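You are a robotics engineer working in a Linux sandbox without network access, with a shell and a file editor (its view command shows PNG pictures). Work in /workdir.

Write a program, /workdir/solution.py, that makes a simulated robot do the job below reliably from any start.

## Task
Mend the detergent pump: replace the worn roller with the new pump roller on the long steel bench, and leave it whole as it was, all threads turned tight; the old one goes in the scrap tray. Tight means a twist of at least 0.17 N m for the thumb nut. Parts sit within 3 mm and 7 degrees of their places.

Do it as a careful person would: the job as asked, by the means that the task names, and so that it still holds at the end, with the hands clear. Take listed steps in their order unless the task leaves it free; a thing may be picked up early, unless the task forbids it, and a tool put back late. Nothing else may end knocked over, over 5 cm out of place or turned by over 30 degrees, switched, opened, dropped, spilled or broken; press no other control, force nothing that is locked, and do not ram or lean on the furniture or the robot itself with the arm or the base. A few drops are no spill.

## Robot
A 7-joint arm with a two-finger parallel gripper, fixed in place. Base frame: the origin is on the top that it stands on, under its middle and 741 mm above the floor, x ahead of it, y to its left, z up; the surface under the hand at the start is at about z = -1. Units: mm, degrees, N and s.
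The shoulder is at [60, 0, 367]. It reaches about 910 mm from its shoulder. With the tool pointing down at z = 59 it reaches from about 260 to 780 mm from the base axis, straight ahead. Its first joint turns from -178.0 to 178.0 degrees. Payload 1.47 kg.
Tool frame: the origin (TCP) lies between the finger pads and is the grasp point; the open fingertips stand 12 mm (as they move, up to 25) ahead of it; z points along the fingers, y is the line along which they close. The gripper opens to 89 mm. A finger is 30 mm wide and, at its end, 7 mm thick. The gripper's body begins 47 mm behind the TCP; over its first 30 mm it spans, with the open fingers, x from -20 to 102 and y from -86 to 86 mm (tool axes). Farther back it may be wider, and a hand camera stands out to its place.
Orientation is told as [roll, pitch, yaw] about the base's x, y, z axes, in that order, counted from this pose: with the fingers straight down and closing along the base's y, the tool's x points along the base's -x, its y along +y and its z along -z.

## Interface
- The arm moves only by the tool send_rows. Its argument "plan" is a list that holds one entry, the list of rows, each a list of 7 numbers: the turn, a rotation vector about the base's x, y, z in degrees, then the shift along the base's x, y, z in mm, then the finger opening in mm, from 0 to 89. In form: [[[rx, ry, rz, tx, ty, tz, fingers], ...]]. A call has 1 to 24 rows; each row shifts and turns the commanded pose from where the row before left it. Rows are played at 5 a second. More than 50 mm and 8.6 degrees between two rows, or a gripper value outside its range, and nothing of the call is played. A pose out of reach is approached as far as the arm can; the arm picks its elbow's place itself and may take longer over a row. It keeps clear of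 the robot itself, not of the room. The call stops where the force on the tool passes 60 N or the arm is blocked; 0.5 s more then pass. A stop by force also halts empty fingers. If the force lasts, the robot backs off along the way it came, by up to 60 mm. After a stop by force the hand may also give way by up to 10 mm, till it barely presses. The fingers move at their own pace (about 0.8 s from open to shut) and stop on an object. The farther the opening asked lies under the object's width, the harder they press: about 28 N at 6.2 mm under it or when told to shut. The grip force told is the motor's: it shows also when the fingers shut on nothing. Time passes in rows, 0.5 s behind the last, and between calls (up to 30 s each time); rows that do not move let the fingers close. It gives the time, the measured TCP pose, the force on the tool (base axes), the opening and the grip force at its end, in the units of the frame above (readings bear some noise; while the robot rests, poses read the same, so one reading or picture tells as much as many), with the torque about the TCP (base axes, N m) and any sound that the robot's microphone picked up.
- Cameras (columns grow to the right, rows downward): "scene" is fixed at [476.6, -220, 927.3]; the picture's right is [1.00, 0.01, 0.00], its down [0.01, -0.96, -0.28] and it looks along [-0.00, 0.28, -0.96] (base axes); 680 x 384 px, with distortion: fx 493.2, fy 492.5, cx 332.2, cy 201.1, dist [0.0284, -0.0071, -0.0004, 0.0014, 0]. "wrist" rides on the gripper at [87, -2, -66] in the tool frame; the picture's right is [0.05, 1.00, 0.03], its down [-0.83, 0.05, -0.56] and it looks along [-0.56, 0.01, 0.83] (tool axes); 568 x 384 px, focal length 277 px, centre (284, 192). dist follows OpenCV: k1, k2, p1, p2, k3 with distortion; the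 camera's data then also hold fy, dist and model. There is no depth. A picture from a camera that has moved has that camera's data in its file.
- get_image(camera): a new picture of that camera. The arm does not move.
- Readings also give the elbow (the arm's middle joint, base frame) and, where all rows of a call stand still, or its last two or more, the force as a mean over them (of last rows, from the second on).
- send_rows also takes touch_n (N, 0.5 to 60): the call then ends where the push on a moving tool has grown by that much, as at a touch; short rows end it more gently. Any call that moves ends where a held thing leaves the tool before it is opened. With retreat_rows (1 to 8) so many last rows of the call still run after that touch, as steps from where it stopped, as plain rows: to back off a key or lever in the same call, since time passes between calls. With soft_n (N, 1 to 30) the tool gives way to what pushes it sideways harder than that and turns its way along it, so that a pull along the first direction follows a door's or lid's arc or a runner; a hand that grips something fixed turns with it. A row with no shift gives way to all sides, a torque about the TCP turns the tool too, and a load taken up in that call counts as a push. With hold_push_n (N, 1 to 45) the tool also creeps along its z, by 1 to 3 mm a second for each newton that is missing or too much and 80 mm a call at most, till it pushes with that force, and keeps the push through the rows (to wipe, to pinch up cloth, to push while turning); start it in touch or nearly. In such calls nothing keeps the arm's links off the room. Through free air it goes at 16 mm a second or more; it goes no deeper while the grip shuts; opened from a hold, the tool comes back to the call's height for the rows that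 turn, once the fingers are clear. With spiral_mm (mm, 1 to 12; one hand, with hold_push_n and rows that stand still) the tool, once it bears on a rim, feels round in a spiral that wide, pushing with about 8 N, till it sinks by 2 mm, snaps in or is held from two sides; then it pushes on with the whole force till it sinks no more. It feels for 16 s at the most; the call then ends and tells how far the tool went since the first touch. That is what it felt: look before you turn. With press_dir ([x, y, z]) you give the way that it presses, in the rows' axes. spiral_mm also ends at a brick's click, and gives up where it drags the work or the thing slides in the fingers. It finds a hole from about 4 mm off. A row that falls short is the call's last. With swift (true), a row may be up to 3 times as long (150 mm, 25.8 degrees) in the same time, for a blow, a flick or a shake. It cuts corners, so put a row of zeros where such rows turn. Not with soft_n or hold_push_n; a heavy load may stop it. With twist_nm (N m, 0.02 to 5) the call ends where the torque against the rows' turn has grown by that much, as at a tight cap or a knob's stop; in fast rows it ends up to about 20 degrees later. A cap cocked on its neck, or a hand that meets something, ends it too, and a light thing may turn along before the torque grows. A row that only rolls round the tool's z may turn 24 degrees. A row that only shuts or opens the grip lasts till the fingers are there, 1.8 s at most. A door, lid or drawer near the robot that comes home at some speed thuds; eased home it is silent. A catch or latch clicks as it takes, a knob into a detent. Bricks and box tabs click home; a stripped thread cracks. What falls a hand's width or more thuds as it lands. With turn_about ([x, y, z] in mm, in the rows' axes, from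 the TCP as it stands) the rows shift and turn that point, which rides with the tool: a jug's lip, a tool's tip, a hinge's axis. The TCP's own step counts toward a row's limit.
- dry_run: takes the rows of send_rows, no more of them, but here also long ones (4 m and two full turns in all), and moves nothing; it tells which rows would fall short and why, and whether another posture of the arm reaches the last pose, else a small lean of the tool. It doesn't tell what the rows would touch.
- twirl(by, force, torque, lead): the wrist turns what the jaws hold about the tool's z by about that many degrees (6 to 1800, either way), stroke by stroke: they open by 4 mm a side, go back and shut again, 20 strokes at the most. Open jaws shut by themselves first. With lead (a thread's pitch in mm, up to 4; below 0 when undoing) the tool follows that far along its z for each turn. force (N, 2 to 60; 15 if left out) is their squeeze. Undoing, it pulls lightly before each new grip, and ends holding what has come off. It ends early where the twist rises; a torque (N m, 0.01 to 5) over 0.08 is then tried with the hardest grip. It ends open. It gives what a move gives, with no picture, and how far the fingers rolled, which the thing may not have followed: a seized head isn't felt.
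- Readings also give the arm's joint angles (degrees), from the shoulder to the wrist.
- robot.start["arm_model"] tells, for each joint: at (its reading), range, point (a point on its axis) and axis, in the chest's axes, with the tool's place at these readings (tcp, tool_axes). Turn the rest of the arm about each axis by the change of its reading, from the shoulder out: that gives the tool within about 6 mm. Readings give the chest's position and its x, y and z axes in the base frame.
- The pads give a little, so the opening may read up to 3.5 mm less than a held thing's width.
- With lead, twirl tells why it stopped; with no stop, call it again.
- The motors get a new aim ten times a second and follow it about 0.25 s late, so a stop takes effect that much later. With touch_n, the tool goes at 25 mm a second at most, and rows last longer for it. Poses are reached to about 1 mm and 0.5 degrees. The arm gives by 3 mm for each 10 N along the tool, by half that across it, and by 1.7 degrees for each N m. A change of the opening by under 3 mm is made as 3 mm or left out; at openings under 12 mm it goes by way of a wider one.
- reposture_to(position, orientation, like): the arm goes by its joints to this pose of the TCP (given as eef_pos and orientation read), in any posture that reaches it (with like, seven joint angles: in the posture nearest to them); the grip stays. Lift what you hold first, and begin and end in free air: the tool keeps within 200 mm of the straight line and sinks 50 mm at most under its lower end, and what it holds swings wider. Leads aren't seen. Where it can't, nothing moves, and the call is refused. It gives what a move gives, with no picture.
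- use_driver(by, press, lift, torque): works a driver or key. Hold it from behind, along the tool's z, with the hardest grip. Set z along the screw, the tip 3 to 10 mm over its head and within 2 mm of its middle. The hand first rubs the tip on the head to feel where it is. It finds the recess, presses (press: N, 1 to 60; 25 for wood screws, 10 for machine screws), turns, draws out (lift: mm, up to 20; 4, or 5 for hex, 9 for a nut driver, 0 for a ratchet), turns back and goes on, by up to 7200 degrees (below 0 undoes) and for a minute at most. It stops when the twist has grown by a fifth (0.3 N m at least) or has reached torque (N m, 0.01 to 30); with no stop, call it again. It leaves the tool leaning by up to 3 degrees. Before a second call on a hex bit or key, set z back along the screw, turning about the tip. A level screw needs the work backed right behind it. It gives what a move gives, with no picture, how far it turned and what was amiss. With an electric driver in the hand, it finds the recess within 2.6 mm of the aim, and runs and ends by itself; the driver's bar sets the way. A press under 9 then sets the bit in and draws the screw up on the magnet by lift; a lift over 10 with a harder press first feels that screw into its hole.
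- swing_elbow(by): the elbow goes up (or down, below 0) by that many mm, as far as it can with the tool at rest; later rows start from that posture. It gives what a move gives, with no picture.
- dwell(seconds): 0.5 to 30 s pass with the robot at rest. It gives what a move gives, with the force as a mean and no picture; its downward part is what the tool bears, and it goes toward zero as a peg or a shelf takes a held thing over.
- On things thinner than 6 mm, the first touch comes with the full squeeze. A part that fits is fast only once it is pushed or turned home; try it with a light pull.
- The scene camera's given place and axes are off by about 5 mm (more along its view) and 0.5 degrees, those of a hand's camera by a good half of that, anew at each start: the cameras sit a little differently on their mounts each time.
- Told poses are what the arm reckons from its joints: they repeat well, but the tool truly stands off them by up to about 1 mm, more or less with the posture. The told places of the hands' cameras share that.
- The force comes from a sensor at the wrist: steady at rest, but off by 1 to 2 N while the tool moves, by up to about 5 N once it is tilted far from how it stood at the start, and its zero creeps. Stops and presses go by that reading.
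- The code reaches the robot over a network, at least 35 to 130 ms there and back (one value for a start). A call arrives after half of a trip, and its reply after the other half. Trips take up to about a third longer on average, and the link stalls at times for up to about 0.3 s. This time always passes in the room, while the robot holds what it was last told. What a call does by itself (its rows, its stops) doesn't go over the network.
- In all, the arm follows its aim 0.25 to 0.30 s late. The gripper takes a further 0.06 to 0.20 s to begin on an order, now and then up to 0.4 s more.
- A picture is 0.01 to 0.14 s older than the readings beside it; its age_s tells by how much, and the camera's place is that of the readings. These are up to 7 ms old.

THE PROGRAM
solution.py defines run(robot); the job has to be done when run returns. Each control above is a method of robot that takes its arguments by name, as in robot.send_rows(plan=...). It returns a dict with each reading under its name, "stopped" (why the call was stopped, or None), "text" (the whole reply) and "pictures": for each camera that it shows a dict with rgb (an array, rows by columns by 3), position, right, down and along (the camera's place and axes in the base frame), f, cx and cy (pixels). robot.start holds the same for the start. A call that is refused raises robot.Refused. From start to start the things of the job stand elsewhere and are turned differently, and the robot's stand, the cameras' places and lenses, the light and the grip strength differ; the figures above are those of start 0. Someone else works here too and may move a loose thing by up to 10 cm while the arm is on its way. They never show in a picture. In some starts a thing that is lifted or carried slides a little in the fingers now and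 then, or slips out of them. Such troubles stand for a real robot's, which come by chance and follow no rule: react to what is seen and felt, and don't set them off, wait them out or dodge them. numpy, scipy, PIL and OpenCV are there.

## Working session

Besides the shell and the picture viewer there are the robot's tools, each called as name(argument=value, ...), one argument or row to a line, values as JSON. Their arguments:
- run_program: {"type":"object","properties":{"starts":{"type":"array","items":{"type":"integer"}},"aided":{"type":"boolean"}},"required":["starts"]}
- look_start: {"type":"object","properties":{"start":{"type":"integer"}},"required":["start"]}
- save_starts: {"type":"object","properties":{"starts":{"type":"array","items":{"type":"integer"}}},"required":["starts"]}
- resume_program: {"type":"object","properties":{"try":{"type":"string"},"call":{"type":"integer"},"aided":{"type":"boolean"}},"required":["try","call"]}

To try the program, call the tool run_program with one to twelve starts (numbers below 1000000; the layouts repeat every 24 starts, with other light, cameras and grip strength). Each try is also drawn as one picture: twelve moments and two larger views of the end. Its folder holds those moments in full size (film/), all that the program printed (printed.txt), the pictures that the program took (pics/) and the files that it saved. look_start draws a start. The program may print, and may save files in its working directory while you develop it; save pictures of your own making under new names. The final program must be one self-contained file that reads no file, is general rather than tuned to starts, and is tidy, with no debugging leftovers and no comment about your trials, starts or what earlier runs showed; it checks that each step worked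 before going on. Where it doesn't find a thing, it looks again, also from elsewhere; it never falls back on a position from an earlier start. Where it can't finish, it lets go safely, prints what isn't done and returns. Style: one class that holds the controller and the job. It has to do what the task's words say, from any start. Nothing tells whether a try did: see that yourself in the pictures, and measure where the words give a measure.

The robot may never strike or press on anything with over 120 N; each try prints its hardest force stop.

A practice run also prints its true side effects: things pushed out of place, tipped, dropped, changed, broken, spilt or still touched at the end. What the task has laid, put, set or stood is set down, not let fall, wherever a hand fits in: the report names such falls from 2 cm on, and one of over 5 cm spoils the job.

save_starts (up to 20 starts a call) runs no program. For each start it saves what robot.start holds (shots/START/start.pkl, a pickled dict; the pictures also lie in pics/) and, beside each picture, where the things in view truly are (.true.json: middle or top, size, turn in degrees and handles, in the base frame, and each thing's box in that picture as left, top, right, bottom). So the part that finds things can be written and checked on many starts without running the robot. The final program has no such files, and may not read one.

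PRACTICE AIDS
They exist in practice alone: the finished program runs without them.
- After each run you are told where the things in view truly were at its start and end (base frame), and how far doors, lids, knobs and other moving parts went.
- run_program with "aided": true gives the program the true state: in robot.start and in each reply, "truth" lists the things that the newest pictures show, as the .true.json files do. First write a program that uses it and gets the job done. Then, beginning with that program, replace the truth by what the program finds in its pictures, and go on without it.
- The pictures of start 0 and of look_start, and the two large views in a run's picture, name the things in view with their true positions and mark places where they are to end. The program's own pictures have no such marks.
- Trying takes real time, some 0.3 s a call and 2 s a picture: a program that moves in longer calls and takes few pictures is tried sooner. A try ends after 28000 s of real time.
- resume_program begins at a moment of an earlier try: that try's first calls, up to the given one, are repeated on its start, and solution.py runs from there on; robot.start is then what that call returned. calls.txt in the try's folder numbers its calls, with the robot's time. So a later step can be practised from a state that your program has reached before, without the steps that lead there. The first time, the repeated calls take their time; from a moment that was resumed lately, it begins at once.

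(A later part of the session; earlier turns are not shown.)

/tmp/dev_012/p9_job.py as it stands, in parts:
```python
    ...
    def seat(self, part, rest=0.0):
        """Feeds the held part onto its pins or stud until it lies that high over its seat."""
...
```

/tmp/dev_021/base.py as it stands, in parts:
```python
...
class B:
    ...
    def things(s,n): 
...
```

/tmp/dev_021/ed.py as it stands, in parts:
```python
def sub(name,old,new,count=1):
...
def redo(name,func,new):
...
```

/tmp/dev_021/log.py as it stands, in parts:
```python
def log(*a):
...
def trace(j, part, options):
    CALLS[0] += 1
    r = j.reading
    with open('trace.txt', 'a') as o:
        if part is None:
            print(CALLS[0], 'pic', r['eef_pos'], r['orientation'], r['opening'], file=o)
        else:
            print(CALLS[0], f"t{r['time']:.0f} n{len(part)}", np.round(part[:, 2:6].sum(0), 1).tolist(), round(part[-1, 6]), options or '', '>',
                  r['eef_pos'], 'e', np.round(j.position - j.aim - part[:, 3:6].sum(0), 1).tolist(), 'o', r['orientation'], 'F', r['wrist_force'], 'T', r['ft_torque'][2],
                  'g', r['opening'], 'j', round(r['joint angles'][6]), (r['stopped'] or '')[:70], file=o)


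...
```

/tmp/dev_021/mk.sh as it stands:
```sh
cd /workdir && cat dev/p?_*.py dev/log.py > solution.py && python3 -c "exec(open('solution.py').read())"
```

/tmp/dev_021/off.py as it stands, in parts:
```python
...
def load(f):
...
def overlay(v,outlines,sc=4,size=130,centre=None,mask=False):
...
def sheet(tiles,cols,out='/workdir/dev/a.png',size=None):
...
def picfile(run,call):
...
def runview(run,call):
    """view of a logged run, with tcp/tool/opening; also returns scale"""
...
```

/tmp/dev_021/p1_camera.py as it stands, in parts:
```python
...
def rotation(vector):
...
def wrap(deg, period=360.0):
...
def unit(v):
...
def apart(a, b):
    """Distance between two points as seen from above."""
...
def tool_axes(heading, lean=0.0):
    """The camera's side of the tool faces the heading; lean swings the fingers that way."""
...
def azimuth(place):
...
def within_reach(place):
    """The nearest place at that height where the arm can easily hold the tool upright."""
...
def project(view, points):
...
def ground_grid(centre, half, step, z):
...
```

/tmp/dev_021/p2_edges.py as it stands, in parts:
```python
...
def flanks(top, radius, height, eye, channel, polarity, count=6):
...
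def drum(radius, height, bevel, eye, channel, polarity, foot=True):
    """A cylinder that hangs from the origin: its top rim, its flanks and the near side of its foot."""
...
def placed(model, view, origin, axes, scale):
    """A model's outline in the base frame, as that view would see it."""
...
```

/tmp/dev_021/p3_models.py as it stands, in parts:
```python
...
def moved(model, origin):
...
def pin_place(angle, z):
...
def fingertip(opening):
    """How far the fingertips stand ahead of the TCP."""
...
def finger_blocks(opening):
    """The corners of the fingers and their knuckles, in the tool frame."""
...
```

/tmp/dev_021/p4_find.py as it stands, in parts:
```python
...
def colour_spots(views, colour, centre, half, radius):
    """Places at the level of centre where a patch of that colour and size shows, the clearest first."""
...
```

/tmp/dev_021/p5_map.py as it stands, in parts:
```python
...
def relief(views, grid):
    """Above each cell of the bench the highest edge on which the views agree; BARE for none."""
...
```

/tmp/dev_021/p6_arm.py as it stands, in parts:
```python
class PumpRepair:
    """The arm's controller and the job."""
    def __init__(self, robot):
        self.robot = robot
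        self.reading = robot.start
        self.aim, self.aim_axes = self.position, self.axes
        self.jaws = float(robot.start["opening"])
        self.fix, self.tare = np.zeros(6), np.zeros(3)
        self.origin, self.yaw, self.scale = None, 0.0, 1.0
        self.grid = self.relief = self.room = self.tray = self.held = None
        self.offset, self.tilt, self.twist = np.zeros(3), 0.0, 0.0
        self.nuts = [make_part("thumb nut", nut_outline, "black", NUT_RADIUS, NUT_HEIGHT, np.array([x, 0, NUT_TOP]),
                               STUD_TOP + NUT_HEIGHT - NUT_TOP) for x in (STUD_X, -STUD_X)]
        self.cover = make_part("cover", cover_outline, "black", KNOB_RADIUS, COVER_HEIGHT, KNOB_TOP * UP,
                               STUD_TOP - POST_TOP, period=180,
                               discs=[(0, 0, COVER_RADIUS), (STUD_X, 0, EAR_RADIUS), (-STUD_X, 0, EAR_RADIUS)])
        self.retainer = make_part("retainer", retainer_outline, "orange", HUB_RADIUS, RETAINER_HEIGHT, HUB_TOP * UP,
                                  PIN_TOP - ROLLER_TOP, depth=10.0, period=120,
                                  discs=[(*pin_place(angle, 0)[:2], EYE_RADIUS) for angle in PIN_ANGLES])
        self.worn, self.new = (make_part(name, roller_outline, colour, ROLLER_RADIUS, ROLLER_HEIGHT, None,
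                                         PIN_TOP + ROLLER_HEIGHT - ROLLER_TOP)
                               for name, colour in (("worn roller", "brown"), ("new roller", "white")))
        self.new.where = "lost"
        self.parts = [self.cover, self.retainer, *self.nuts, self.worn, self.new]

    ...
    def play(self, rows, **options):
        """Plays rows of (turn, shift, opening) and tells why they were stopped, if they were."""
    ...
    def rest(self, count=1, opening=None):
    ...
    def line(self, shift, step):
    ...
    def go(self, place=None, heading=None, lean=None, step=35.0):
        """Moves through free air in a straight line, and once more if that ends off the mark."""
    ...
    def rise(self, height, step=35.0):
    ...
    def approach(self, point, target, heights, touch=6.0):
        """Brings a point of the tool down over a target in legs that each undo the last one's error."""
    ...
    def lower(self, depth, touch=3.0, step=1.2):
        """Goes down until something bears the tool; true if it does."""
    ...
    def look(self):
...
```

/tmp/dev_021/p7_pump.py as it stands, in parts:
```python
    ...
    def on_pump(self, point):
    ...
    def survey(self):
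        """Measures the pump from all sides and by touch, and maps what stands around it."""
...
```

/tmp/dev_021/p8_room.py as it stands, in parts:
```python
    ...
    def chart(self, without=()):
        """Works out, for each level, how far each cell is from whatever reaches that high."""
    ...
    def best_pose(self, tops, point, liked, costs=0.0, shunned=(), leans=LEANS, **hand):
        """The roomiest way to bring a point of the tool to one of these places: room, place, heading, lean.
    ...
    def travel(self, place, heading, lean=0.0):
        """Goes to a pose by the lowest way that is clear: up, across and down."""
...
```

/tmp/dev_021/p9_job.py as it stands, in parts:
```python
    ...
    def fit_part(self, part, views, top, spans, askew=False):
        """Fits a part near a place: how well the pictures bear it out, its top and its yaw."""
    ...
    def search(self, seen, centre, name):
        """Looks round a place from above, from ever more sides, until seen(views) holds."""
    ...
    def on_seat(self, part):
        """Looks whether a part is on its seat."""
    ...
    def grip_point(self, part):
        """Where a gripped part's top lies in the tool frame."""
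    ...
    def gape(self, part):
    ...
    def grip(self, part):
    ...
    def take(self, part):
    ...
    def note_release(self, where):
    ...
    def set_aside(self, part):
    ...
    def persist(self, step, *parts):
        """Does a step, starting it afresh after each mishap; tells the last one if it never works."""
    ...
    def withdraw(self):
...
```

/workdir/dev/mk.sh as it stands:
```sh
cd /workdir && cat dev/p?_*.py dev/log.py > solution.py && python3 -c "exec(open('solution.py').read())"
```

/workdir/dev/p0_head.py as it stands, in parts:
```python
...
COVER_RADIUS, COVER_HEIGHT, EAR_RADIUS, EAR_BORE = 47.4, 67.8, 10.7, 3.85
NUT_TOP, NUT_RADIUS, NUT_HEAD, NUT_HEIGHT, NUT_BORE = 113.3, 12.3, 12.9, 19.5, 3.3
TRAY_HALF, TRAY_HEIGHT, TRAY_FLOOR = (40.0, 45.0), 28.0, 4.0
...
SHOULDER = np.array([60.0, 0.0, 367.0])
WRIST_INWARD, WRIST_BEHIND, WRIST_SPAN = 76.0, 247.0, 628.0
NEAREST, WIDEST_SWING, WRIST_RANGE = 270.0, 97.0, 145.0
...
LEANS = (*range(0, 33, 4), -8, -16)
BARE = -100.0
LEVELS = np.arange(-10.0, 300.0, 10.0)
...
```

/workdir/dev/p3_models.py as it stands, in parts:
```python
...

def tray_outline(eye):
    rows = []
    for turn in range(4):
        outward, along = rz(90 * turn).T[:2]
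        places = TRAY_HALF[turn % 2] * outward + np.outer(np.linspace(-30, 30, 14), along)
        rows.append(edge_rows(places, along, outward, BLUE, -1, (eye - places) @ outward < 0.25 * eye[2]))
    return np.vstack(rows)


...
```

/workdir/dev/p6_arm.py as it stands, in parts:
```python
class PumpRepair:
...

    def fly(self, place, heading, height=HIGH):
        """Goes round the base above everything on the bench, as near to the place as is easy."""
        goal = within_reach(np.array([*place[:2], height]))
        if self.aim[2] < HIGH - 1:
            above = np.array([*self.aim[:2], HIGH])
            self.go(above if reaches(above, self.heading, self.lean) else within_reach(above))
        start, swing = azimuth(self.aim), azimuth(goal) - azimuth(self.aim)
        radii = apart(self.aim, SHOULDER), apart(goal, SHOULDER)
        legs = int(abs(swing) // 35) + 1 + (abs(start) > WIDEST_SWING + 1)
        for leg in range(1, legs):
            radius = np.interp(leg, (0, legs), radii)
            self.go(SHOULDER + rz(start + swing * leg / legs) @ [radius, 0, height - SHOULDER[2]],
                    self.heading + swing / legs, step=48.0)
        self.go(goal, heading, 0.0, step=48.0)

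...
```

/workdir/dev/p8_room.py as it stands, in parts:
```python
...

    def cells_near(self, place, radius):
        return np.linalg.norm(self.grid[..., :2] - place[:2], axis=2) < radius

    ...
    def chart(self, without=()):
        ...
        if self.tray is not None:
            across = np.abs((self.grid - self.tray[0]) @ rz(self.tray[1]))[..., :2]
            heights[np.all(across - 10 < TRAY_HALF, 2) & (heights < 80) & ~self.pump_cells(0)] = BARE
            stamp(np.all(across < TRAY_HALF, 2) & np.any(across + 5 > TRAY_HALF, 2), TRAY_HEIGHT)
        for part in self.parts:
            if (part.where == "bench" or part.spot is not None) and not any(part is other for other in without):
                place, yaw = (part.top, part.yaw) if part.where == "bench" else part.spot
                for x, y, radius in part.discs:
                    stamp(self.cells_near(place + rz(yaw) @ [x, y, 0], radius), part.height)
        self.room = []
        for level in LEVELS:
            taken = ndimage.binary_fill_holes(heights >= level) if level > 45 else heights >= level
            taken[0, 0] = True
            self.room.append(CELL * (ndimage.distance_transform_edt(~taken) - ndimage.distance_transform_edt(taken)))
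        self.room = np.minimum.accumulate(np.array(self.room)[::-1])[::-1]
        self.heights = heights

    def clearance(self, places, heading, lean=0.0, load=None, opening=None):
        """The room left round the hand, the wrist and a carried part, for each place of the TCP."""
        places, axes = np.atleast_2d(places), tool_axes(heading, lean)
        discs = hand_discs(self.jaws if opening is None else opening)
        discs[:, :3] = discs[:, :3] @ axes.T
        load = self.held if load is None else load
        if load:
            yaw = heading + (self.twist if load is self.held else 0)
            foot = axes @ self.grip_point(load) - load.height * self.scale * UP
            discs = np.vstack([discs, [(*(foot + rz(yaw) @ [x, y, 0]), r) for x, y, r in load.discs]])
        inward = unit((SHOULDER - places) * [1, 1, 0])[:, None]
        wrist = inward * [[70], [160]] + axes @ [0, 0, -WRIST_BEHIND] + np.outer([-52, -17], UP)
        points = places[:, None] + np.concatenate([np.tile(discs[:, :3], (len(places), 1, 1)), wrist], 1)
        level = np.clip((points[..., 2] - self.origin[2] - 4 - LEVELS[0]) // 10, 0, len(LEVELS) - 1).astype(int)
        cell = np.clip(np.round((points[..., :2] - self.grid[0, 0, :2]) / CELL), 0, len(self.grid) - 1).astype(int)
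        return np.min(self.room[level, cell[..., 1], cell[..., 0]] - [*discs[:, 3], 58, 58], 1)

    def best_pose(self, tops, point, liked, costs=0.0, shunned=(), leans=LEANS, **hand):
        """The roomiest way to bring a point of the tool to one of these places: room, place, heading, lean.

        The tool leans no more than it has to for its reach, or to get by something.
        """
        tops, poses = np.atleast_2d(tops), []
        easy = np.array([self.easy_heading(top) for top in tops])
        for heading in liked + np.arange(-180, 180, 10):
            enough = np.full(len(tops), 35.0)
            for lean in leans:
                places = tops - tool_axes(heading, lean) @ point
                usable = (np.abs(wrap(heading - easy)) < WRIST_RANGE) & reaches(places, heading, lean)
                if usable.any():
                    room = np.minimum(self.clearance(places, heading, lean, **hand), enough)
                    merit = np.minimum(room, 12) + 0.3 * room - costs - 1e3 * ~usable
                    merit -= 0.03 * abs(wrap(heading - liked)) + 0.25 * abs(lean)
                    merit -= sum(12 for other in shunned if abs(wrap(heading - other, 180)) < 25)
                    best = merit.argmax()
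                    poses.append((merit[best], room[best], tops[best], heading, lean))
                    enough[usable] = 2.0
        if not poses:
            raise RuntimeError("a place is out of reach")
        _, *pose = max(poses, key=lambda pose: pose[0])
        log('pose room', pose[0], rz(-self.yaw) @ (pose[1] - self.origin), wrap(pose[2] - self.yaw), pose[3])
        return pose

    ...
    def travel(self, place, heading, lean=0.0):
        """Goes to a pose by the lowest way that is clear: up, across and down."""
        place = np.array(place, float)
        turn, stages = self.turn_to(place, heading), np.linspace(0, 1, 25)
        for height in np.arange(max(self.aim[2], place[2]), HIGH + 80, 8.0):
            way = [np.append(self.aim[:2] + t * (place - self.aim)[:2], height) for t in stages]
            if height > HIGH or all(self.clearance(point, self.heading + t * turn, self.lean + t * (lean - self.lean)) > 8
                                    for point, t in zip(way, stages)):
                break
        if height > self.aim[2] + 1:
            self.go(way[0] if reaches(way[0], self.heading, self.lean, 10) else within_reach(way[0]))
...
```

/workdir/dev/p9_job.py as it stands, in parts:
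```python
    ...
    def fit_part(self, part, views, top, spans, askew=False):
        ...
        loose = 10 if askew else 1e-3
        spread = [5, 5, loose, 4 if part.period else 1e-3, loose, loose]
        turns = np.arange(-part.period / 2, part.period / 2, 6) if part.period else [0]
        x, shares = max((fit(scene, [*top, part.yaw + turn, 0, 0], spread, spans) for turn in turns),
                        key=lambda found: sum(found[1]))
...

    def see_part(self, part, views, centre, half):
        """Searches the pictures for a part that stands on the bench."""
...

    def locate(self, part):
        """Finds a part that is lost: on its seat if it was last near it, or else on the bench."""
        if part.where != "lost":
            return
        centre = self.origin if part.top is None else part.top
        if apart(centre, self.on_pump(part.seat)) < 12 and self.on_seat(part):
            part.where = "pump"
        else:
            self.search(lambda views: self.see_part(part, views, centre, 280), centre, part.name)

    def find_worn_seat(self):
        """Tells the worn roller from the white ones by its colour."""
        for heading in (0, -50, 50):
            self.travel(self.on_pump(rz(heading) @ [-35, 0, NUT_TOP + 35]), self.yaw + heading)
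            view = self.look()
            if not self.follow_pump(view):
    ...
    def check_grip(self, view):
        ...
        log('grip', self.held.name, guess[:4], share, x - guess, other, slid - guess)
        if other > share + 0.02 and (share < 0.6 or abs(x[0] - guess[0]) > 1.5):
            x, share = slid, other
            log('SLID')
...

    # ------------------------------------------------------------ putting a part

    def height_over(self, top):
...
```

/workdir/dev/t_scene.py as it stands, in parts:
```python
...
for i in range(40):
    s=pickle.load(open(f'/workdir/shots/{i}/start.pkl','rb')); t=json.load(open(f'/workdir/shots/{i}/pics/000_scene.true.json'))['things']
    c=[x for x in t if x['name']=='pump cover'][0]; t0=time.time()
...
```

resume_program(
  try="021_start36",
  call=24,
)

```text
start 36: the program ran to its end; ended at 31 s after 6 calls; force stops 0; side effects: none; picture: runs/022_start36/film.png
truly, at the start (base frame, mm): pump roller middle [491.0, 298.0, 50.0], turned 14.0 degrees; pump roller middle [479.0, 190.0, 3.0], turned -138.0 degrees; pump roller middle [503.0, 338.0, 50.0], turned 14.0 degrees; roller retainer middle [507.0, 321.0, 70.0], turned 14.0 degrees; pump cover middle [508.0, 315.0, 69.0], turned 14.0 degrees; thumb nut middle [449.0, 300.0, 97.0], turned 14.0 degrees; thumb nut middle [568.0, 330.0, 98.0], turned -134.0 degrees; worn roller middle [531.0, 308.0, 50.0], turned 14.0 degrees; scrap tray top [656.0, 350.0, -5.0], turned 15.0 degrees; detergent pump middle [511.0, 304.0, 43.0], turned 14.0 degrees; tumbler middle [635.0, 60.0, 37.0], turned -120.0 degrees; pivot pin middle [256.0, 373.0, -3.0], turned -82.0 degrees
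truly, at the end (base frame, mm): pump roller middle [491.0, 298.0, 50.0], turned 14.0 degrees; pump roller middle [479.0, 190.0, 3.0], turned -138.0 degrees; pump roller middle [503.0, 338.0, 50.0], turned 14.0 degrees; roller retainer middle [507.0, 321.0, 70.0], turned 14.0 degrees; pump cover middle [508.0, 315.0, 69.0], turned 14.0 degrees; thumb nut middle [449.0, 300.0, 97.0], turned 14.0 degrees; thumb nut middle [568.0, 330.0, 98.0], turned -134.0 degrees; worn roller middle [531.0, 308.0, 50.0], turned 14.0 degrees; scrap tray top [656.0, 350.0, -5.0], turned 15.0 degrees; detergent pump middle [511.0, 304.0, 43.0], turned 14.0 degrees; scrap tray middle [656.0, 350.0, 5.0], turned 15.0 degrees; tumbler middle [635.0, 60.0, 37.0], turned -120.0 degrees; leaflet middle [478.0, 525.0, 124.0], turned 8.0 degrees; pizza box left side middle [782.0, 223.0, -8.0], turned to 0.0 degrees (shut 90.0, open 0.0)
truly, parts that move: pizza box left back ear turns from 90 (shut) to 0 (open) degrees: 0 at the start, 0 to 0 on the way, 0 at the end; pizza box left lid wing turns from 90 (shut) to 0 (open) degrees: 0 at the start, 0 to 0 on the way, 0 at the end; pizza box left side turns from 90 (shut) to 0 (open) degrees: 0 at the start, 0 to 0 on the way, 0 at the end; pizza box left front ear turns from 90 (shut) to 0 (open) degrees: 0 at the start, 0 to 0 on the way, 0 at the end
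time: 27.7
eef_pos: [635.8, 273.7, 399.9]
orientation: [0.1, 0.0, -166.2]
wrist_force: [0.4, 0.0, 0.0]
mean force: [0.35, -0.03, -0.15]
ft_torque: [0.01, 0.06, 0.0]
opening: 88.9
grip_force: 0.0
joint angles: [175.7, -60.3, -91.7, 48.3, -66.1, 108.1, 33.6]
elbow: [319.1, 32.9, 510.9]
joints allow a turn about the tool's z of: [140.0, -210.0]
chest position: [0.1, -0.1, 367.0]
chest axes: [[1.0, 0.0, 0.0], [0.0, 1.0, 0.0], [0.0, 0.0, 1.0]]
would fall short: row 1, 2, 3, 4, 5, 6 (row 1: joint 1 at its end (1 is at the shoulder); short by 16.0 mm and 6.0 degrees; another posture of the arm reaches the last pose)
time: 28.6
eef_pos: [635.8, 273.7, 399.9]
orientation: [0.1, 0.0, -166.2]
wrist_force: [0.4, 0.0, -0.2]
ft_torque: [0.0, 0.05, 0.0]
opening: 88.9
grip_force: 0.0
joint angles: [175.7, -60.3, -91.7, 48.4, -66.1, 108.1, 33.6]
elbow: [319.1, 32.9, 510.9]
out of reach, approached as far as the arm can: row 1 (row 1: joint 1 at its end (1 is at the shoulder); short by 16.0 mm and 6.0 degrees)
joints allow a turn about the tool's z of: [140.0, -210.0]
chest position: [0.1, -0.1, 367.0]
chest axes: [[1.0, 0.0, 0.0], [0.0, 1.0, 0.0], [0.0, 0.0, 1.0]]
[614.8, 263.7, 399.6] [167.1, -59.3, -88.0, 60.6, -63.6, 106.1, 38.2]
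would fall short: row 6 (row 6: joint 1 at its end (1 is at the shoulder); short by 7.0 mm and 3.0 degrees; another posture of the arm reaches the last pose)
[594.9, 254.3, 400.6] [160.7, -59.6, -83.4, 69.2, -63.2, 105.7, 41.7]
every row is in reach
```

```bash
cd /workdir && python - <<'E'
import re
s=open('dev/log.py').read()
s=s.replace("'j', round(r['joint angles'][6]),","'j', [round(a) for a in r['joint angles']],")
open('dev/log.py','w').write(s)
import pickle,numpy as np
for i in (0,1,2,3,4,5,12,36,37):
    st=pickle.load(open(f'shots/{i}/start.pkl','rb')); print(i,st['eef_pos'],st['joint angles'])
print(st['arm_model'])
E
cat > solution.py <<'E'
import numpy as np
def run(robot):
    r=robot.start
    p=r['eef_pos']; az=np.degrees(np.arctan2(p[1],p[0]-60))
    print(r['time'],r['joint angles'])
    r=robot.reposture_to(position=p,orientation=r['orientation'],like=[az,30,0,70,0,80,0])
    print(r['text'])
E
```

```text
0 [399.6, -230.9, 355.2] [-47.0, -12.5, 11.8, 125.2, 2.8, 67.1, 143.5]
1 [187.1, 421.8, 325.1] [67.2, -5.3, 5.8, 123.1, 0.6, 62.2, -107.3]
2 [-62.9, -511.5, 319.5] [-99.9, 11.1, -4.0, 104.5, 0.8, 64.4, 75.9]
3 [160.3, 374.3, 311.6] [67.9, -14.8, 6.7, 134.9, 2.0, 59.8, -106.7]
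4 [32.4, 446.0, 256.9] [85.6, 0.7, 7.9, 128.3, -0.1, 50.9, -86.3]
5 [-112.8, -349.3, 334.2] [-122.4, -15.6, 5.6, 131.8, 1.7, 63.7, 62.2]
12 [262.5, 422.9, 341.8] [58.8, -0.6, 5.6, 115.2, 0.1, 65.5, -115.7]
36 [406.1, 131.1, 334.1] [74.0, -29.4, -46.3, 134.4, -22.4, 68.5, -139.8]
37 [26.1, 472.6, 282.9] [87.9, 3.6, 6.3, 120.3, -0.5, 56.3, -85.6]
{'at': [87.92, 3.59, 6.3, 120.27, -0.53, 56.26, -85.62], 'range': [[-175.0, 175.0], [-116.0, 118.0], [-175.0, 175.0], [-3.0, 181.0], [-175.0, 175.0], [-95.0, 178.0], [-175.0, 175.0]], 'point': [[60.0, 0.0, 0.0], [60.0, 0.0, 0.0], [60.7, 18.3, 292.5], [56.8, 70.6, 289.2], [31.9, 397.3, 162.9], [31.9, 397.3, 162.9], [26.0, 472.9, 65.7]], 'axis': [[0.0, 0.0, 1.0], [-0.9993, 0.0363, 0.0], [0.0023, 0.0625, 0.998], [-0.9973, -0.0733, 0.0069], [-0.0647, 0.8281, -0.5568], [-0.9969, -0.0785, -0.0008], [0.001, -0.0015, -1.0]], 'slides': [False, False, False, False, False, False, False], 'tcp': [26.2, 472.7, -84.1], 'tool_axes': [[-1.0, -0.002, -0.001], [-0.002, 1.0, -0.0015], [0.001, -0.0015, -1.0]]}
```

resume_program(
  try="021_start36",
  call=6,
)

```text
start 36: the program ran to its end; ended at 12 s after 1 calls; force stops 0; side effects: none; picture: runs/023_start36/film.png
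truly, at the start (base frame, mm): pump roller middle [491.0, 298.0, 50.0], turned 14.0 degrees; pump roller middle [479.0, 190.0, 3.0], turned -138.0 degrees; pump roller middle [503.0, 338.0, 50.0], turned 14.0 degrees; roller retainer middle [507.0, 321.0, 70.0], turned 14.0 degrees; pump cover middle [508.0, 315.0, 69.0], turned 14.0 degrees; thumb nut middle [449.0, 300.0, 97.0], turned 14.0 degrees; thumb nut middle [568.0, 330.0, 98.0], turned -134.0 degrees; worn roller middle [531.0, 308.0, 50.0], turned 14.0 degrees; scrap tray top [656.0, 350.0, -5.0], turned 15.0 degrees; detergent pump middle [511.0, 304.0, 43.0], turned 14.0 degrees; tumbler middle [635.0, 60.0, 37.0], turned -120.0 degrees; pivot pin middle [256.0, 373.0, -3.0], turned -82.0 degrees
truly, at the end (base frame, mm): pump roller middle [491.0, 298.0, 50.0], turned 14.0 degrees; pump roller middle [479.0, 190.0, 3.0], turned -138.0 degrees; pump roller middle [503.0, 338.0, 50.0], turned 14.0 degrees; roller retainer middle [507.0, 321.0, 70.0], turned 14.0 degrees; pump cover middle [508.0, 315.0, 69.0], turned 14.0 degrees; thumb nut middle [449.0, 300.0, 97.0], turned 14.0 degrees; thumb nut middle [568.0, 330.0, 98.0], turned -134.0 degrees; worn roller middle [531.0, 308.0, 50.0], turned 14.0 degrees; scrap tray top [656.0, 350.0, -5.0], turned 15.0 degrees; detergent pump middle [511.0, 304.0, 43.0], turned 14.0 degrees; leaflet middle [478.0, 525.0, 124.0], turned 8.0 degrees; scrap tray middle [656.0, 350.0, 5.0], turned 15.0 degrees; tumbler middle [635.0, 60.0, 37.0], turned -120.0 degrees
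truly, parts that move: pizza box left back ear turns from 90 (shut) to 0 (open) degrees: 0 at the start, 0 to 0 on the way, 0 at the end; pizza box left lid wing turns from 90 (shut) to 0 (open) degrees: 0 at the start, 0 to 0 on the way, 0 at the end
10.4 [70.8, 15.5, -49.0, 91.3, 11.9, 78.7, 11.7]
time: 12.2
eef_pos: [528.3, 256.6, 400.0]
orientation: [0.2, -0.1, -171.3]
wrist_force: [0.3, 0.0, -0.2]
ft_torque: [0.0, 0.04, 0.0]
opening: 88.9
grip_force: 0.1
joint angles: [30.3, 11.0, -1.7, 91.3, 0.1, 77.8, 19.9]
elbow: [154.2, 53.1, 645.1]
chest position: [0.1, -0.1, 367.0]
chest axes: [[1.0, 0.0, 0.0], [0.0, 1.0, 0.0], [0.0, 0.0, 1.0]]
```

```bash
cd /workdir && python - <<'E'
import sys; sys.path.insert(0,'dev')
from ed import *
sub('p9','''        if other > share + 0.02 and (share < 0.6 or abs(x[0] - guess[0]) > 1.5):
''','''        shifted = share <= 0.5 or slid[2] > guess[2] + 0.8 or np.abs(slid - guess)[3:].max() > 4
        if shifted and other > share + (0.02 if abs(x[0] - guess[0]) > 1.5 else 0.15):
''')
sub('p6','''        start, swing = azimuth(self.aim), azimuth(goal) - azimuth(self.aim)
''','''        self.raise_elbow()
        start, swing = azimuth(self.aim), azimuth(goal) - azimuth(self.aim)
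''')
sub('p6','''    def fly(self, place''','''    def raise_elbow(self):
        """Brings the arm back into an upright plane if its elbow has swung aside."""
        _, shoulder, swivel, elbow, _, wrist, roll = self.reading["joint angles"]
        if abs(swivel) > 20:
            self.reading = self.robot.reposture_to(
                position=self.reading["eef_pos"], orientation=self.reading["orientation"],
                like=[azimuth(self.position), shoulder, 0.0, elbow, 0.0, wrist, roll])
            self.aim, self.aim_axes = self.position, self.axes
            trace(self, None, None)
            log('REPOSTURE', swivel, self.reading["joint angles"])

    def fly(self, place''')
sub('p8','''        place = np.array(place, float)
        turn, stages''','''        place = np.array(place, float)
        if abs(self.reading["joint angles"][2]) > 45:
            self.fly(self.aim, self.heading)
        turn, stages''')
E
sh dev/mk.sh; python - <<'E'
import sys; sys.path.insert(0,'/workdir/dev')
from off import *
tiles=[]
def crop(run,call,p,size=60):
    v=runview(run,call); c=project(v,np.array(p,float))
    im=cv2.getRectSubPix(np.clip(255*(v['rgb']/255)**0.6,0,255).astype(np.uint8),(size,size),(float(c[0]),float(c[1])))
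    tiles.append(cv2.resize(im,(300,300),interpolation=cv2.INTER_CUBIC))
calls=[int(l.split()[0]) for l in open('/workdir/runs/019_start4/trace.txt') if re.match(r'\d+ pic',l)]
for c in [c for c in calls if 167<=c<=190][:6]: crop('019_start4',c,(168,291,5))
crop('018_start17',241,(397,473,9),90); crop('019_start6',217,(384,-244,5),90)
sheet(tiles,4)
print(json.load(open('/workdir/shots/0/pics/000_scene.true.json'))['things'][:2] if isinstance(json.load(open('/workdir/shots/0/pics/000_scene.true.json')),dict) else json.load(open('/workdir/shots/0/pics/000_scene.true.json'))[:8])
E
```

```text
[{'name': 'pump roller', 'centre': [280.0, 119.0, 10.0], 'size': [19.0, 19.0, 23.0], 'yaw': 138.0, 'tilt': 0, 'foot_top_z': [-1.0, 22.0], 'box': [227, 162, 239, 174]}, {'name': 'pump roller', 'centre': [493.0, 58.0, 56.0], 'size': [19.0, 19.0, 23.0], 'yaw': -22.0, 'tilt': 0, 'foot_top_z': [44.0, 67.0], 'box': [336, 185, 346, 198]}]
```

View /workdir/dev/a.png

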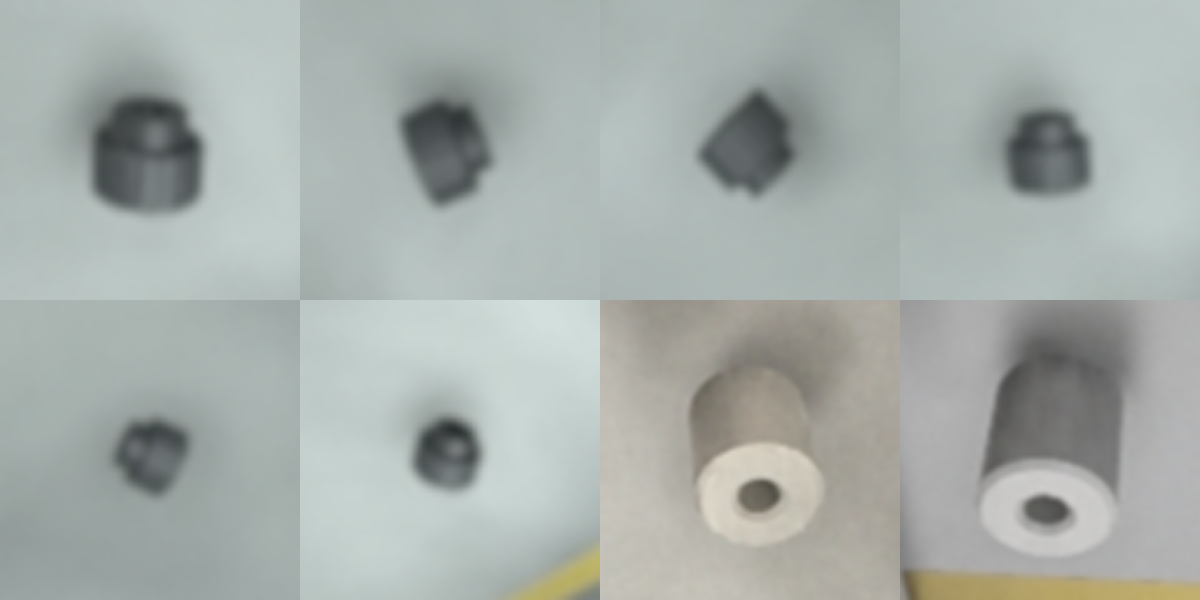

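```bash
cd /workdir && python - <<'E'
import sys; sys.path.insert(0,'dev')
from ed import *
sub('p0','NUT_TOP, NUT_RADIUS, NUT_HEAD, NUT_HEIGHT, NUT_BORE = 113.3, 12.3, 12.9, 19.5, 3.3','NUT_TOP, NUT_RADIUS, NUT_HEAD, NUT_HEIGHT, NUT_BORE, NUT_COLLAR = 113.3, 12.3, 12.9, 19.5, 3.3, 8.0')
sub('p3','''def tray_outline(eye):''','''def upturned_nut_outline(eye):
    step = NUT_HEIGHT - NUT_HEAD
    head = moved(lambda at: drum(NUT_RADIUS, NUT_HEAD, 0.95, at, LIGHT, -1), -step * UP)
    return np.vstack([head(eye), drum(NUT_COLLAR, step, 0.5, eye, FAINT, 0), rim(0 * UP, NUT_BORE, LIGHT, -1, 16)])


def lying_outline(drums, polarity):
    """Cylinders (radius, from x, to x) on their sides; the ends of all but the first are free only towards -x."""
    axes = rotation([0, 90, 0])

    def outline(eye):
        eye, rows = axes.T @ eye, []
        for index, (radius, low, high) in enumerate(drums):
            rows.append(flanks(high * UP, radius, high - low, eye, LIGHT, polarity, int((high - low) / 2)))
            for end, way in ((low, -1), (high, 1))[:1 if index else 2]:
                ring = rim(end * UP, radius - 0.5, LIGHT, polarity)
                ring[:, 11] = (np.sum((eye - ring[:, :3]) * ring[:, 6:9], 1) > 0) != (way * (eye[2] - end) > 0)
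                ring[:, 8] = way
                rows.append(ring)
        rows = np.vstack(rows)
        rows[:, :9] = (rows[:, :9].reshape(-1, 3) @ axes.T).reshape(-1, 9)
        return rows
    return outline


def tray_outline(eye):''')
E
python - <<'E'
import sys; sys.path.insert(0,'/workdir/dev')
from off import *
tiles=[]
def test(run,calls,p,show):
    views=[runview(run,c) for c in calls]; sc=views[0]['scale']; z0=views[0]['origin'][2]
    hyp={'up':(nut_outline,NUT_HEIGHT,0),'inv':(upturned_nut_outline,NUT_HEIGHT,0),'lie':(lying_outline([(NUT_RADIUS,-6.45,6.45),(NUT_COLLAR,-13.05,-6.45)],-1),NUT_RADIUS,360)}
    for k,(o,h,per) in hyp.items():
        scene=lambda x:[(v,placed(o,v,np.array([x[0],x[1],z0+h*sc]),rz(x[2]),sc)) for v in views]
        x,sh=max((fit(scene,[p[0],p[1],t],[5,5,10 if per else 1e-3],(5,3,2)) for t in (range(0,360,18) if per else [0])),key=lambda f:sum(f[1]))
        print(run,k,np.round(x,1),np.round(sh,2))
        if k==show: tiles.extend(overlay(v,[r],sc=6,size=50) for v,r in scene(x)[:4])
def pics(run,a,b): return [c for c in [int(l.split()[0]) for l in open(f'/workdir/runs/{run}/trace.txt') if re.match(r'\d+ pic',l)] if a<=c<=b and 'wrist' in picfile(run,c)]
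test('019_start4',pics('019_start4',168,190),(168,291),'lie')
test('019_start4',pics('019_start4',168,190),(22,364),'up')
sheet(tiles,4,size=300)
E
grep -E "MISHAP|^truth|^over|^see" runs/017_start8/log.txt | tail -22 | cut -c1-170
```

```text
019_start4 up [166.  291.7  -0. ] [0.38 0.42 0.56 0.47 0.59 0.3  0.47]
019_start4 inv [165.8 291.6   0. ] [0.39 0.36 0.37 0.35 0.3  0.25 0.28]
019_start4 lie [164.7 291.3 183.8] [0.86 0.86 0.86 0.87 0.83 0.79 0.8 ]
019_start4 up [ 22.2 364.3  -0. ] [0.99 0.   0.92 0.84 0.   0.97 0.96]
019_start4 inv [ 21.8 364.4   0. ] [0.3  0.   0.39 0.27 0.   0.32 0.39]
019_start4 lie [ 20.5 365.5 145.6] [0.7  0.   0.82 0.92 0.   0.53 0.58]
see new roller 0.97 [285.22, -291.53, 16.79] 0.0 @59
MISHAP thumb nut the fingers did not close on the thumb nut [509.9, -368.1, 125.1] 36.0 @106
truth [] @110
MISHAP thumb nut the fingers did not close on the thumb nut [510.8, -370.9, 125.1] 36.0 @121
truth [] @125
MISHAP thumb nut the fingers did not close on the thumb nut [511.2, -371.0, 125.8] 36.0 @136
```

View /workdir/dev/a.png

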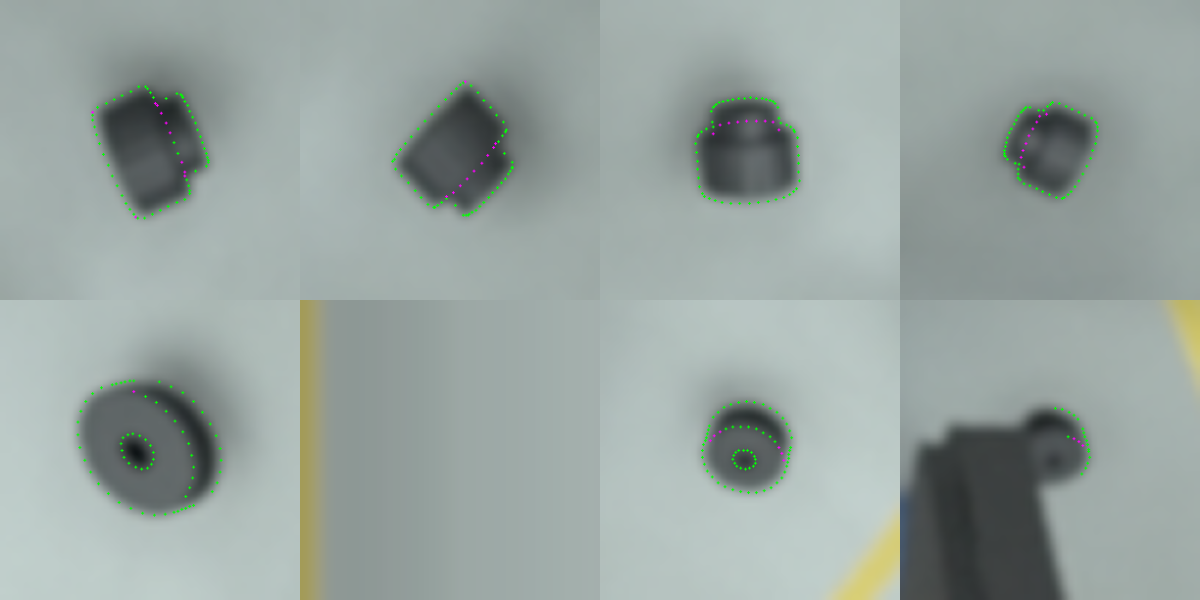

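```bash
cd /workdir && python - <<'E'
import sys; sys.path.insert(0,'dev')
from ed import *
sub('p0','BARE = -100.0','LEAN_BACK, LEAN_OUT = -25.0, 55.0\nBARE = -100.0')
sub('p3','ring = rim(end * UP, radius - 0.5, LIGHT, polarity)','ring = rim((end - 0.3 * way) * UP, radius - 0.5, LIGHT, polarity)')
redo('p3','make_part','''
def make_fall(outline, height, middle, period):
    """A way in which a toppled part lies: the heights of its outline's origin and of the place to grip."""
    return SimpleNamespace(outline=outline, height=height, middle=middle, period=period, yaw=0.0)


def make_part(name, outline, colour, radius, height, seat, entry, depth=13.0, period=0, discs=(), falls=()):
    """A loose part. It is gripped that deep, and meets its pins at the height entry over its seat.

    where is "pump" (proud of its seat by that much), "hand", "bench", "tray", "astray", "toppled" or "lost".
    """
    return SimpleNamespace(
        name=name, outline=outline, colour=colour, radius=radius, height=height, seat=seat, entry=entry,
        depth=depth, period=period, discs=np.array([(0, 0, radius), *discs], float), falls=falls,
        where="pump", proud=0.0, top=None, yaw=0.0, fall=None, spot=None, tried=[])


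def make_nut(x):
    half = NUT_HEAD / 2
    lying = lying_outline([(NUT_RADIUS, -half, half), (NUT_COLLAR, half - NUT_HEIGHT, -half)], -1)
    falls = make_fall(lying, NUT_RADIUS, NUT_RADIUS, 360), make_fall(upturned_nut_outline, NUT_HEIGHT, half, 0)
    return make_part("thumb nut", nut_outline, "black", NUT_RADIUS, NUT_HEIGHT, np.array([x, 0, NUT_TOP]),
                     STUD_TOP + NUT_HEIGHT - NUT_TOP, falls=falls)


def make_roller(name, colour):
    lying = lying_outline([(ROLLER_RADIUS, -ROLLER_HEIGHT / 2, ROLLER_HEIGHT / 2)], 0)
    return make_part(name, roller_outline, colour, ROLLER_RADIUS, ROLLER_HEIGHT, None,
                     PIN_TOP + ROLLER_HEIGHT - ROLLER_TOP, falls=[make_fall(lying, ROLLER_RADIUS, ROLLER_RADIUS, 180)])


def make_cover():
    return make_part("cover", cover_outline, "black", KNOB_RADIUS, COVER_HEIGHT, KNOB_TOP * UP, STUD_TOP - POST_TOP,
                     period=180, discs=[(0, 0, COVER_RADIUS), (STUD_X, 0, EAR_RADIUS), (-STUD_X, 0, EAR_RADIUS)])


def make_retainer():
    eyes = [(*pin_place(angle, 0)[:2], EYE_RADIUS) for angle in PIN_ANGLES]
    return make_part("retainer", retainer_outline, "orange", HUB_RADIUS, RETAINER_HEIGHT, HUB_TOP * UP,
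                     PIN_TOP - ROLLER_TOP, depth=10.0, period=120, discs=eyes)
''')
s=open('dev/p6_arm.py').read()
a=s.index('        self.nuts = ['); b=s.index('        self.new.where')
s=s[:a]+'''        self.nuts, self.cover, self.retainer = [make_nut(STUD_X), make_nut(-STUD_X)], make_cover(), make_retainer()
        self.worn, self.new = make_roller("worn roller", "brown"), make_roller("new roller", "white")
'''+s[b:]
open('dev/p6_arm.py','w').write(s)
redo('p1','reaches','''
def wrist_places(places, heading, lean):
    fingers = tool_axes(heading, lean)[:, 2]
    flange = places - WRIST_BEHIND * fingers - SHOULDER
    return SHOULDER + flange - WRIST_INWARD * unit(flange - np.multiply.outer(flange @ fingers, fingers))


def reaches(places, heading, lean, stretch=1.0):
    span = np.linalg.norm(wrist_places(places, heading, lean) - SHOULDER, axis=-1)
    return (span > WRIST_FOLDED) & (span <= WRIST_SPAN + stretch)
''')
sub('p0','WRIST_INWARD, WRIST_BEHIND, WRIST_SPAN = 76.0, 247.0, 628.0','WRIST_INWARD, WRIST_BEHIND, WRIST_FOLDED, WRIST_SPAN = 76.0, 247.0, 170.0, 628.0')
sub('p8','''        wrist = inward * [[70], [160]] + axes @ [0, 0, -WRIST_BEHIND] + np.outer([-52, -17], UP)
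''','''        wrist = (wrist_places(places, heading, lean) - places)[:, None] + inward * [[-6], [84]] - np.outer([52, 17], UP)
''')
sub('p8','shunned=(), leans=LEANS, **hand):','shunned=(), leans=LEANS, turns=range(-180, 180, 10), **hand):')
sub('p8','for heading in liked + np.arange(-180, 180, 10):','for heading in liked + np.array(turns):')
sub('p8','radius), part.height)','radius), place[2] - self.origin[2])')
sub('p8','''    def cells_near(''','''    def floor_under(self, place):
        """The height over the bench at which a small thing would come to rest there."""
        x, y, _ = (place - self.origin) @ rz(self.yaw) / self.scale
        if self.cover.where == "pump" and np.hypot(x, y) < COVER_RADIUS:
            return (KNOB_TOP - KNOB_HEIGHT) * self.scale
        if abs(x) < BASE_HIGH[0] and BASE_LOW[1] < y < BASE_HIGH[1]:
            return BASE_HIGH[2] * self.scale
        if self.tray is not None and np.all(np.abs((place - self.tray[0]) @ rz(self.tray[1]))[:2] < TRAY_HALF):
            return TRAY_FLOOR
        return 0.0

    def cells_near(''')
sub('p9','''        spread = [5, 5, loose, 4 if part.period else 1e-3, loose, loose]
        turns = np.arange(-part.period / 2, part.period / 2, 6) if part.period else [0]
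''','''        spread = [5, 5, loose, max(part.period / 40, 1e-3), loose, loose]
        turns = part.period * np.arange(-0.5, 0.5, 1 / 24) if part.period else [0]
''')
redo('p9','see_part','''
    def occupied(self, part, place):
        """Whether some other part is known to be there."""
        tops = [other.top if other.where == "bench" else self.on_pump(other.seat) for other in self.parts
                if other is not part and (other.where == "bench" or other.where == "pump" and other.seat is not None)]
        pins = [pin_place(angle, ROLLER_TOP) for angle in PIN_ANGLES]
        tops += [self.on_pump(pin) for pin in pins if part.seat is None or apart(pin, part.seat) > 1]
        return any(np.linalg.norm(top - place) < 12 for top in tops)

    def see_part(self, part, views, centre, half):
        """Searches the pictures for a part that stands or lies on the bench or on the pump."""
        found = [(0.0,)]
        for level in (0.0, BASE_HIGH[2], KNOB_TOP - KNOB_HEIGHT)[:3 if part.falls else 1]:
            middle = np.append(centre[:2], self.origin[2] + (level + part.height) * self.scale)
            for spot in colour_spots(views, part.colour, middle, half, part.radius)[:12]:
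                foot = np.append(spot[:2], self.origin[2] + self.floor_under(spot))
                if found[0][0] > 0.8 or abs(self.floor_under(spot) - level) > 10 or self.occupied(part, spot):
                    continue
                found += [(*self.fit_part(pose, views, foot + pose.height * self.scale * UP, (5, 3, 2)), pose)
                          for pose in (part, *part.falls)]
                log('see', part.name, level, spot, [round(f[0], 2) for f in found[-1 - len(part.falls):]])
                found.sort(key=lambda trial: -trial[0])
        if found[0][0] < 0.65:
            return False
        _, part.top, part.yaw, part.fall = found[0]
        part.where = "bench" if part.fall is part else "toppled"
        log('seen', part.name, part.where, part.top, part.yaw)
        self.relief[self.cells_near(part.top, part.radius + 12) & (self.relief < 60)] = BARE
        self.chart()
        return True
''')
redo('p9','locate','''
    def locate(self, part):
        """Finds a part that is lost, on its seat if it was last near it, and stands it up if it has toppled."""
        for _ in range(5):
            if part.where not in ("lost", "toppled"):
                return
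            centre = self.origin if part.top is None else part.top
            if apart(centre, self.on_pump(part.seat)) < 12 and self.on_seat(part):
                part.where = "pump"
                return
            self.search(lambda views: self.see_part(part, views, centre, 280), centre, part.name)
            if part.where == "toppled":
                self.turn_up(part)
        raise RuntimeError(f"the {part.name} could not be stood up")
''')
sub('p9','''    # ------------------------------------------------------------ putting a part
''','''    # ------------------------------------------------------------ standing a toppled part up

    def pinch_point(self, part, lean, height):
        """Where, in the tool frame, a leaning hand pinches a spot that high without its fingers touching the floor."""
        down = -tool_axes(0, lean)[2]
        point = np.array([0.0, 0.0, fingertip(2 * part.radius) - 5])
        overhang = np.max((finger_blocks(2 * part.radius)[0] - point) @ down)
        return point + max(overhang - height, 0) * down

    def plan_turn(self, part, middle):
        """The heading and lean at which to pinch a toppled part, and the lean at which to let it go."""
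        plans = []
        for turn, lean, release in ((0, LEAN_BACK, LEAN_OUT), (180, LEAN_OUT, LEAN_BACK), (0, 0, 0), (180, 0, 0)):
            try:
                room, _, heading, _ = self.best_pose(
                    middle, self.pinch_point(part, lean, part.fall.middle), part.yaw + turn, leans=[lean],
                    turns=range(0, 360, part.fall.period or 30), opening=self.gape(part))
            except RuntimeError:
                continue
            merit = min(room, 4) + 6 * (lean != release) - 8 * part.tried.count(turn + lean)
            plans.append((merit, turn + lean, heading, lean, release))
        if not plans:
            raise RuntimeError(f"the {part.name} is out of reach")
        _, way, *plan = max(plans, key=lambda option: option[0])
        part.tried.append(way)
        return plan

    def turn_up(self, part):
        """Gives a toppled part a quarter turn by leaning the hand over; lacking room, it moves it to a free spot."""
        fall, part.spot = part.fall, None
        self.chart()
        heading, lean, release = self.plan_turn(part, part.top - (fall.height - fall.middle) * UP)
        point = self.pinch_point(part, lean, fall.middle)
        self.jaws = self.gape(part) + 16
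        self.travel(part.top + 42 * UP - tool_axes(heading, lean) @ point, heading, lean)
        share, top, yaw = self.fit_part(fall, [self.look()], part.top, (9, 5, 3, 2))
        log('turn up', heading, lean, release, point, share, top - part.top, yaw - part.yaw)
        if share < 0.5 or (fall.period and abs(wrap(yaw - part.yaw, 180)) > 20):
            return
        self.play(self.rest(1, self.gape(part)))
        self.approach(point, top - (fall.height - fall.middle) * UP, (24, 8, 0))
        self.grip(part)
        self.rise(self.aim[2] + 45)
        spots, costs = self.free_spots(part)
        _, part.top, heading, _ = self.best_pose(spots, point, azimuth(self.origin), 0.3 * costs, leans=[release],
                                                 turns=range(-90, 91, 15), opening=self.gape(part))
        self.travel(part.top + 42 * UP - tool_axes(heading, release) @ point, heading, release)
        if not (self.lower(30, step=4.6) or self.lower(30)):
            raise RuntimeError(f"the {part.name} found nothing to stand on")
        self.play(self.line(1.5 * UP, 2.0) + self.rest(1, self.gape(part)))
        self.go(self.aim + 45 * UP, step=12.0)
        self.travel(self.aim, heading)
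        part.tried = []

    # ------------------------------------------------------------ putting a part
''')
redo('p8','reserve','''
    def free_spots(self, part):
        """Places on the bench for a part's top, and their costs: near the pump and away from other parts is best."""
        self.chart([part])
        tops = ground_grid(self.origin, 240, 8.0, self.origin[2] + part.height * self.scale).reshape(-1, 3)
        tops = tops[[apart(top, self.origin) < 240 and apart(within_reach(top), top) < 0.1 for top in tops]]
        costs = 0.1 * np.linalg.norm((tops - self.origin)[:, :2], axis=1)
        for other in self.parts:
            if other.where == "bench":
                gap = np.linalg.norm((tops - other.top)[:, :2], axis=1) - max(*part.discs[:, 2], *other.discs[:, 2])
                costs += 0.3 * np.maximum(60 - gap, 0)
        return tops, costs

    def reserve(self, part):
        """Picks a free spot of the bench where a part can wait."""
        tops, costs = self.free_spots(part)
        tilt, twist = (self.tilt, self.twist) if part is self.held else (0.0, 0.0)
        _, top, heading, _ = self.best_pose(tops, self.grip_point(part), self.yaw - twist * bool(part.period), costs,
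                                            leans=[tilt], load=part, opening=self.gape(part))
        part.spot = top, heading + twist
''')
E
cat dev/mk.sh; cat > dev/test_drop.py <<'E'


def where(j, part):
    t = things(j.robot.get_image(camera='scene')); trace(j, None, None)
    t = t + things(j.robot.get_image(camera='wrist')); trace(j, None, None)
    name = {'new roller': 'pump roller', 'cover': 'pump cover', 'retainer': 'roller retainer'}.get(part.name, part.name)
    out = set()
    for x in t:
        if x['name'] == name and x.get('centre'):
            p = rz(-j.yaw) @ (x['centre'] - j.origin)
            if name == 'pump roller' and any(apart(p, pin_place(a, 0)) < 6 and (part.seat is None or apart(p, part.seat) > 8) for a in PIN_ANGLES): continue
            out.add((tuple(int(v) for v in p), x.get('tilt'), round(wrap(x['yaw'] - j.yaw))))
    return sorted(out)


def run(robot):
    j = PumpRepair(robot)
    rng = np.random.default_rng(int(abs(robot.start['eef_pos'][0] * 10)))
    j.survey()
    j.new.seat = pin_place(90, ROLLER_TOP)
    for part, count in ((j.nuts[0], 5), (j.new, 4)):
        if part.where == 'pump':
            j.set_aside(part)
        home = part.top.copy()
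        if part is j.new:
            home = np.append(j.cover.spot[0][:2], home[2]); j.cover.spot = None
        for k in range(count):
            j.take(part)
            j.fly(home, azimuth(home))
            try:
                j.travel(home + rng.uniform(90, 170) * UP, azimuth(home) + rng.uniform(-130, 130), rng.uniform(25, 50))
            except RuntimeError as e:
                log('TEST travel', str(e))
            j.note_release('lost')
            j.play(j.rest(8))
            j.go(lean=0.0)
            log('DROP', part.name, where(j, part))
            trouble = j.persist(j.locate, part)
            log('AFTER', trouble, part.where, where(j, part))
            if trouble:
                break
    j.withdraw()
E
sh dev/mk.sh && cat dev/test_drop.py >> solution.py
```

```text
cd /workdir && cat dev/p?_*.py dev/log.py > solution.py && python3 -c "exec(open('solution.py').read())"
```

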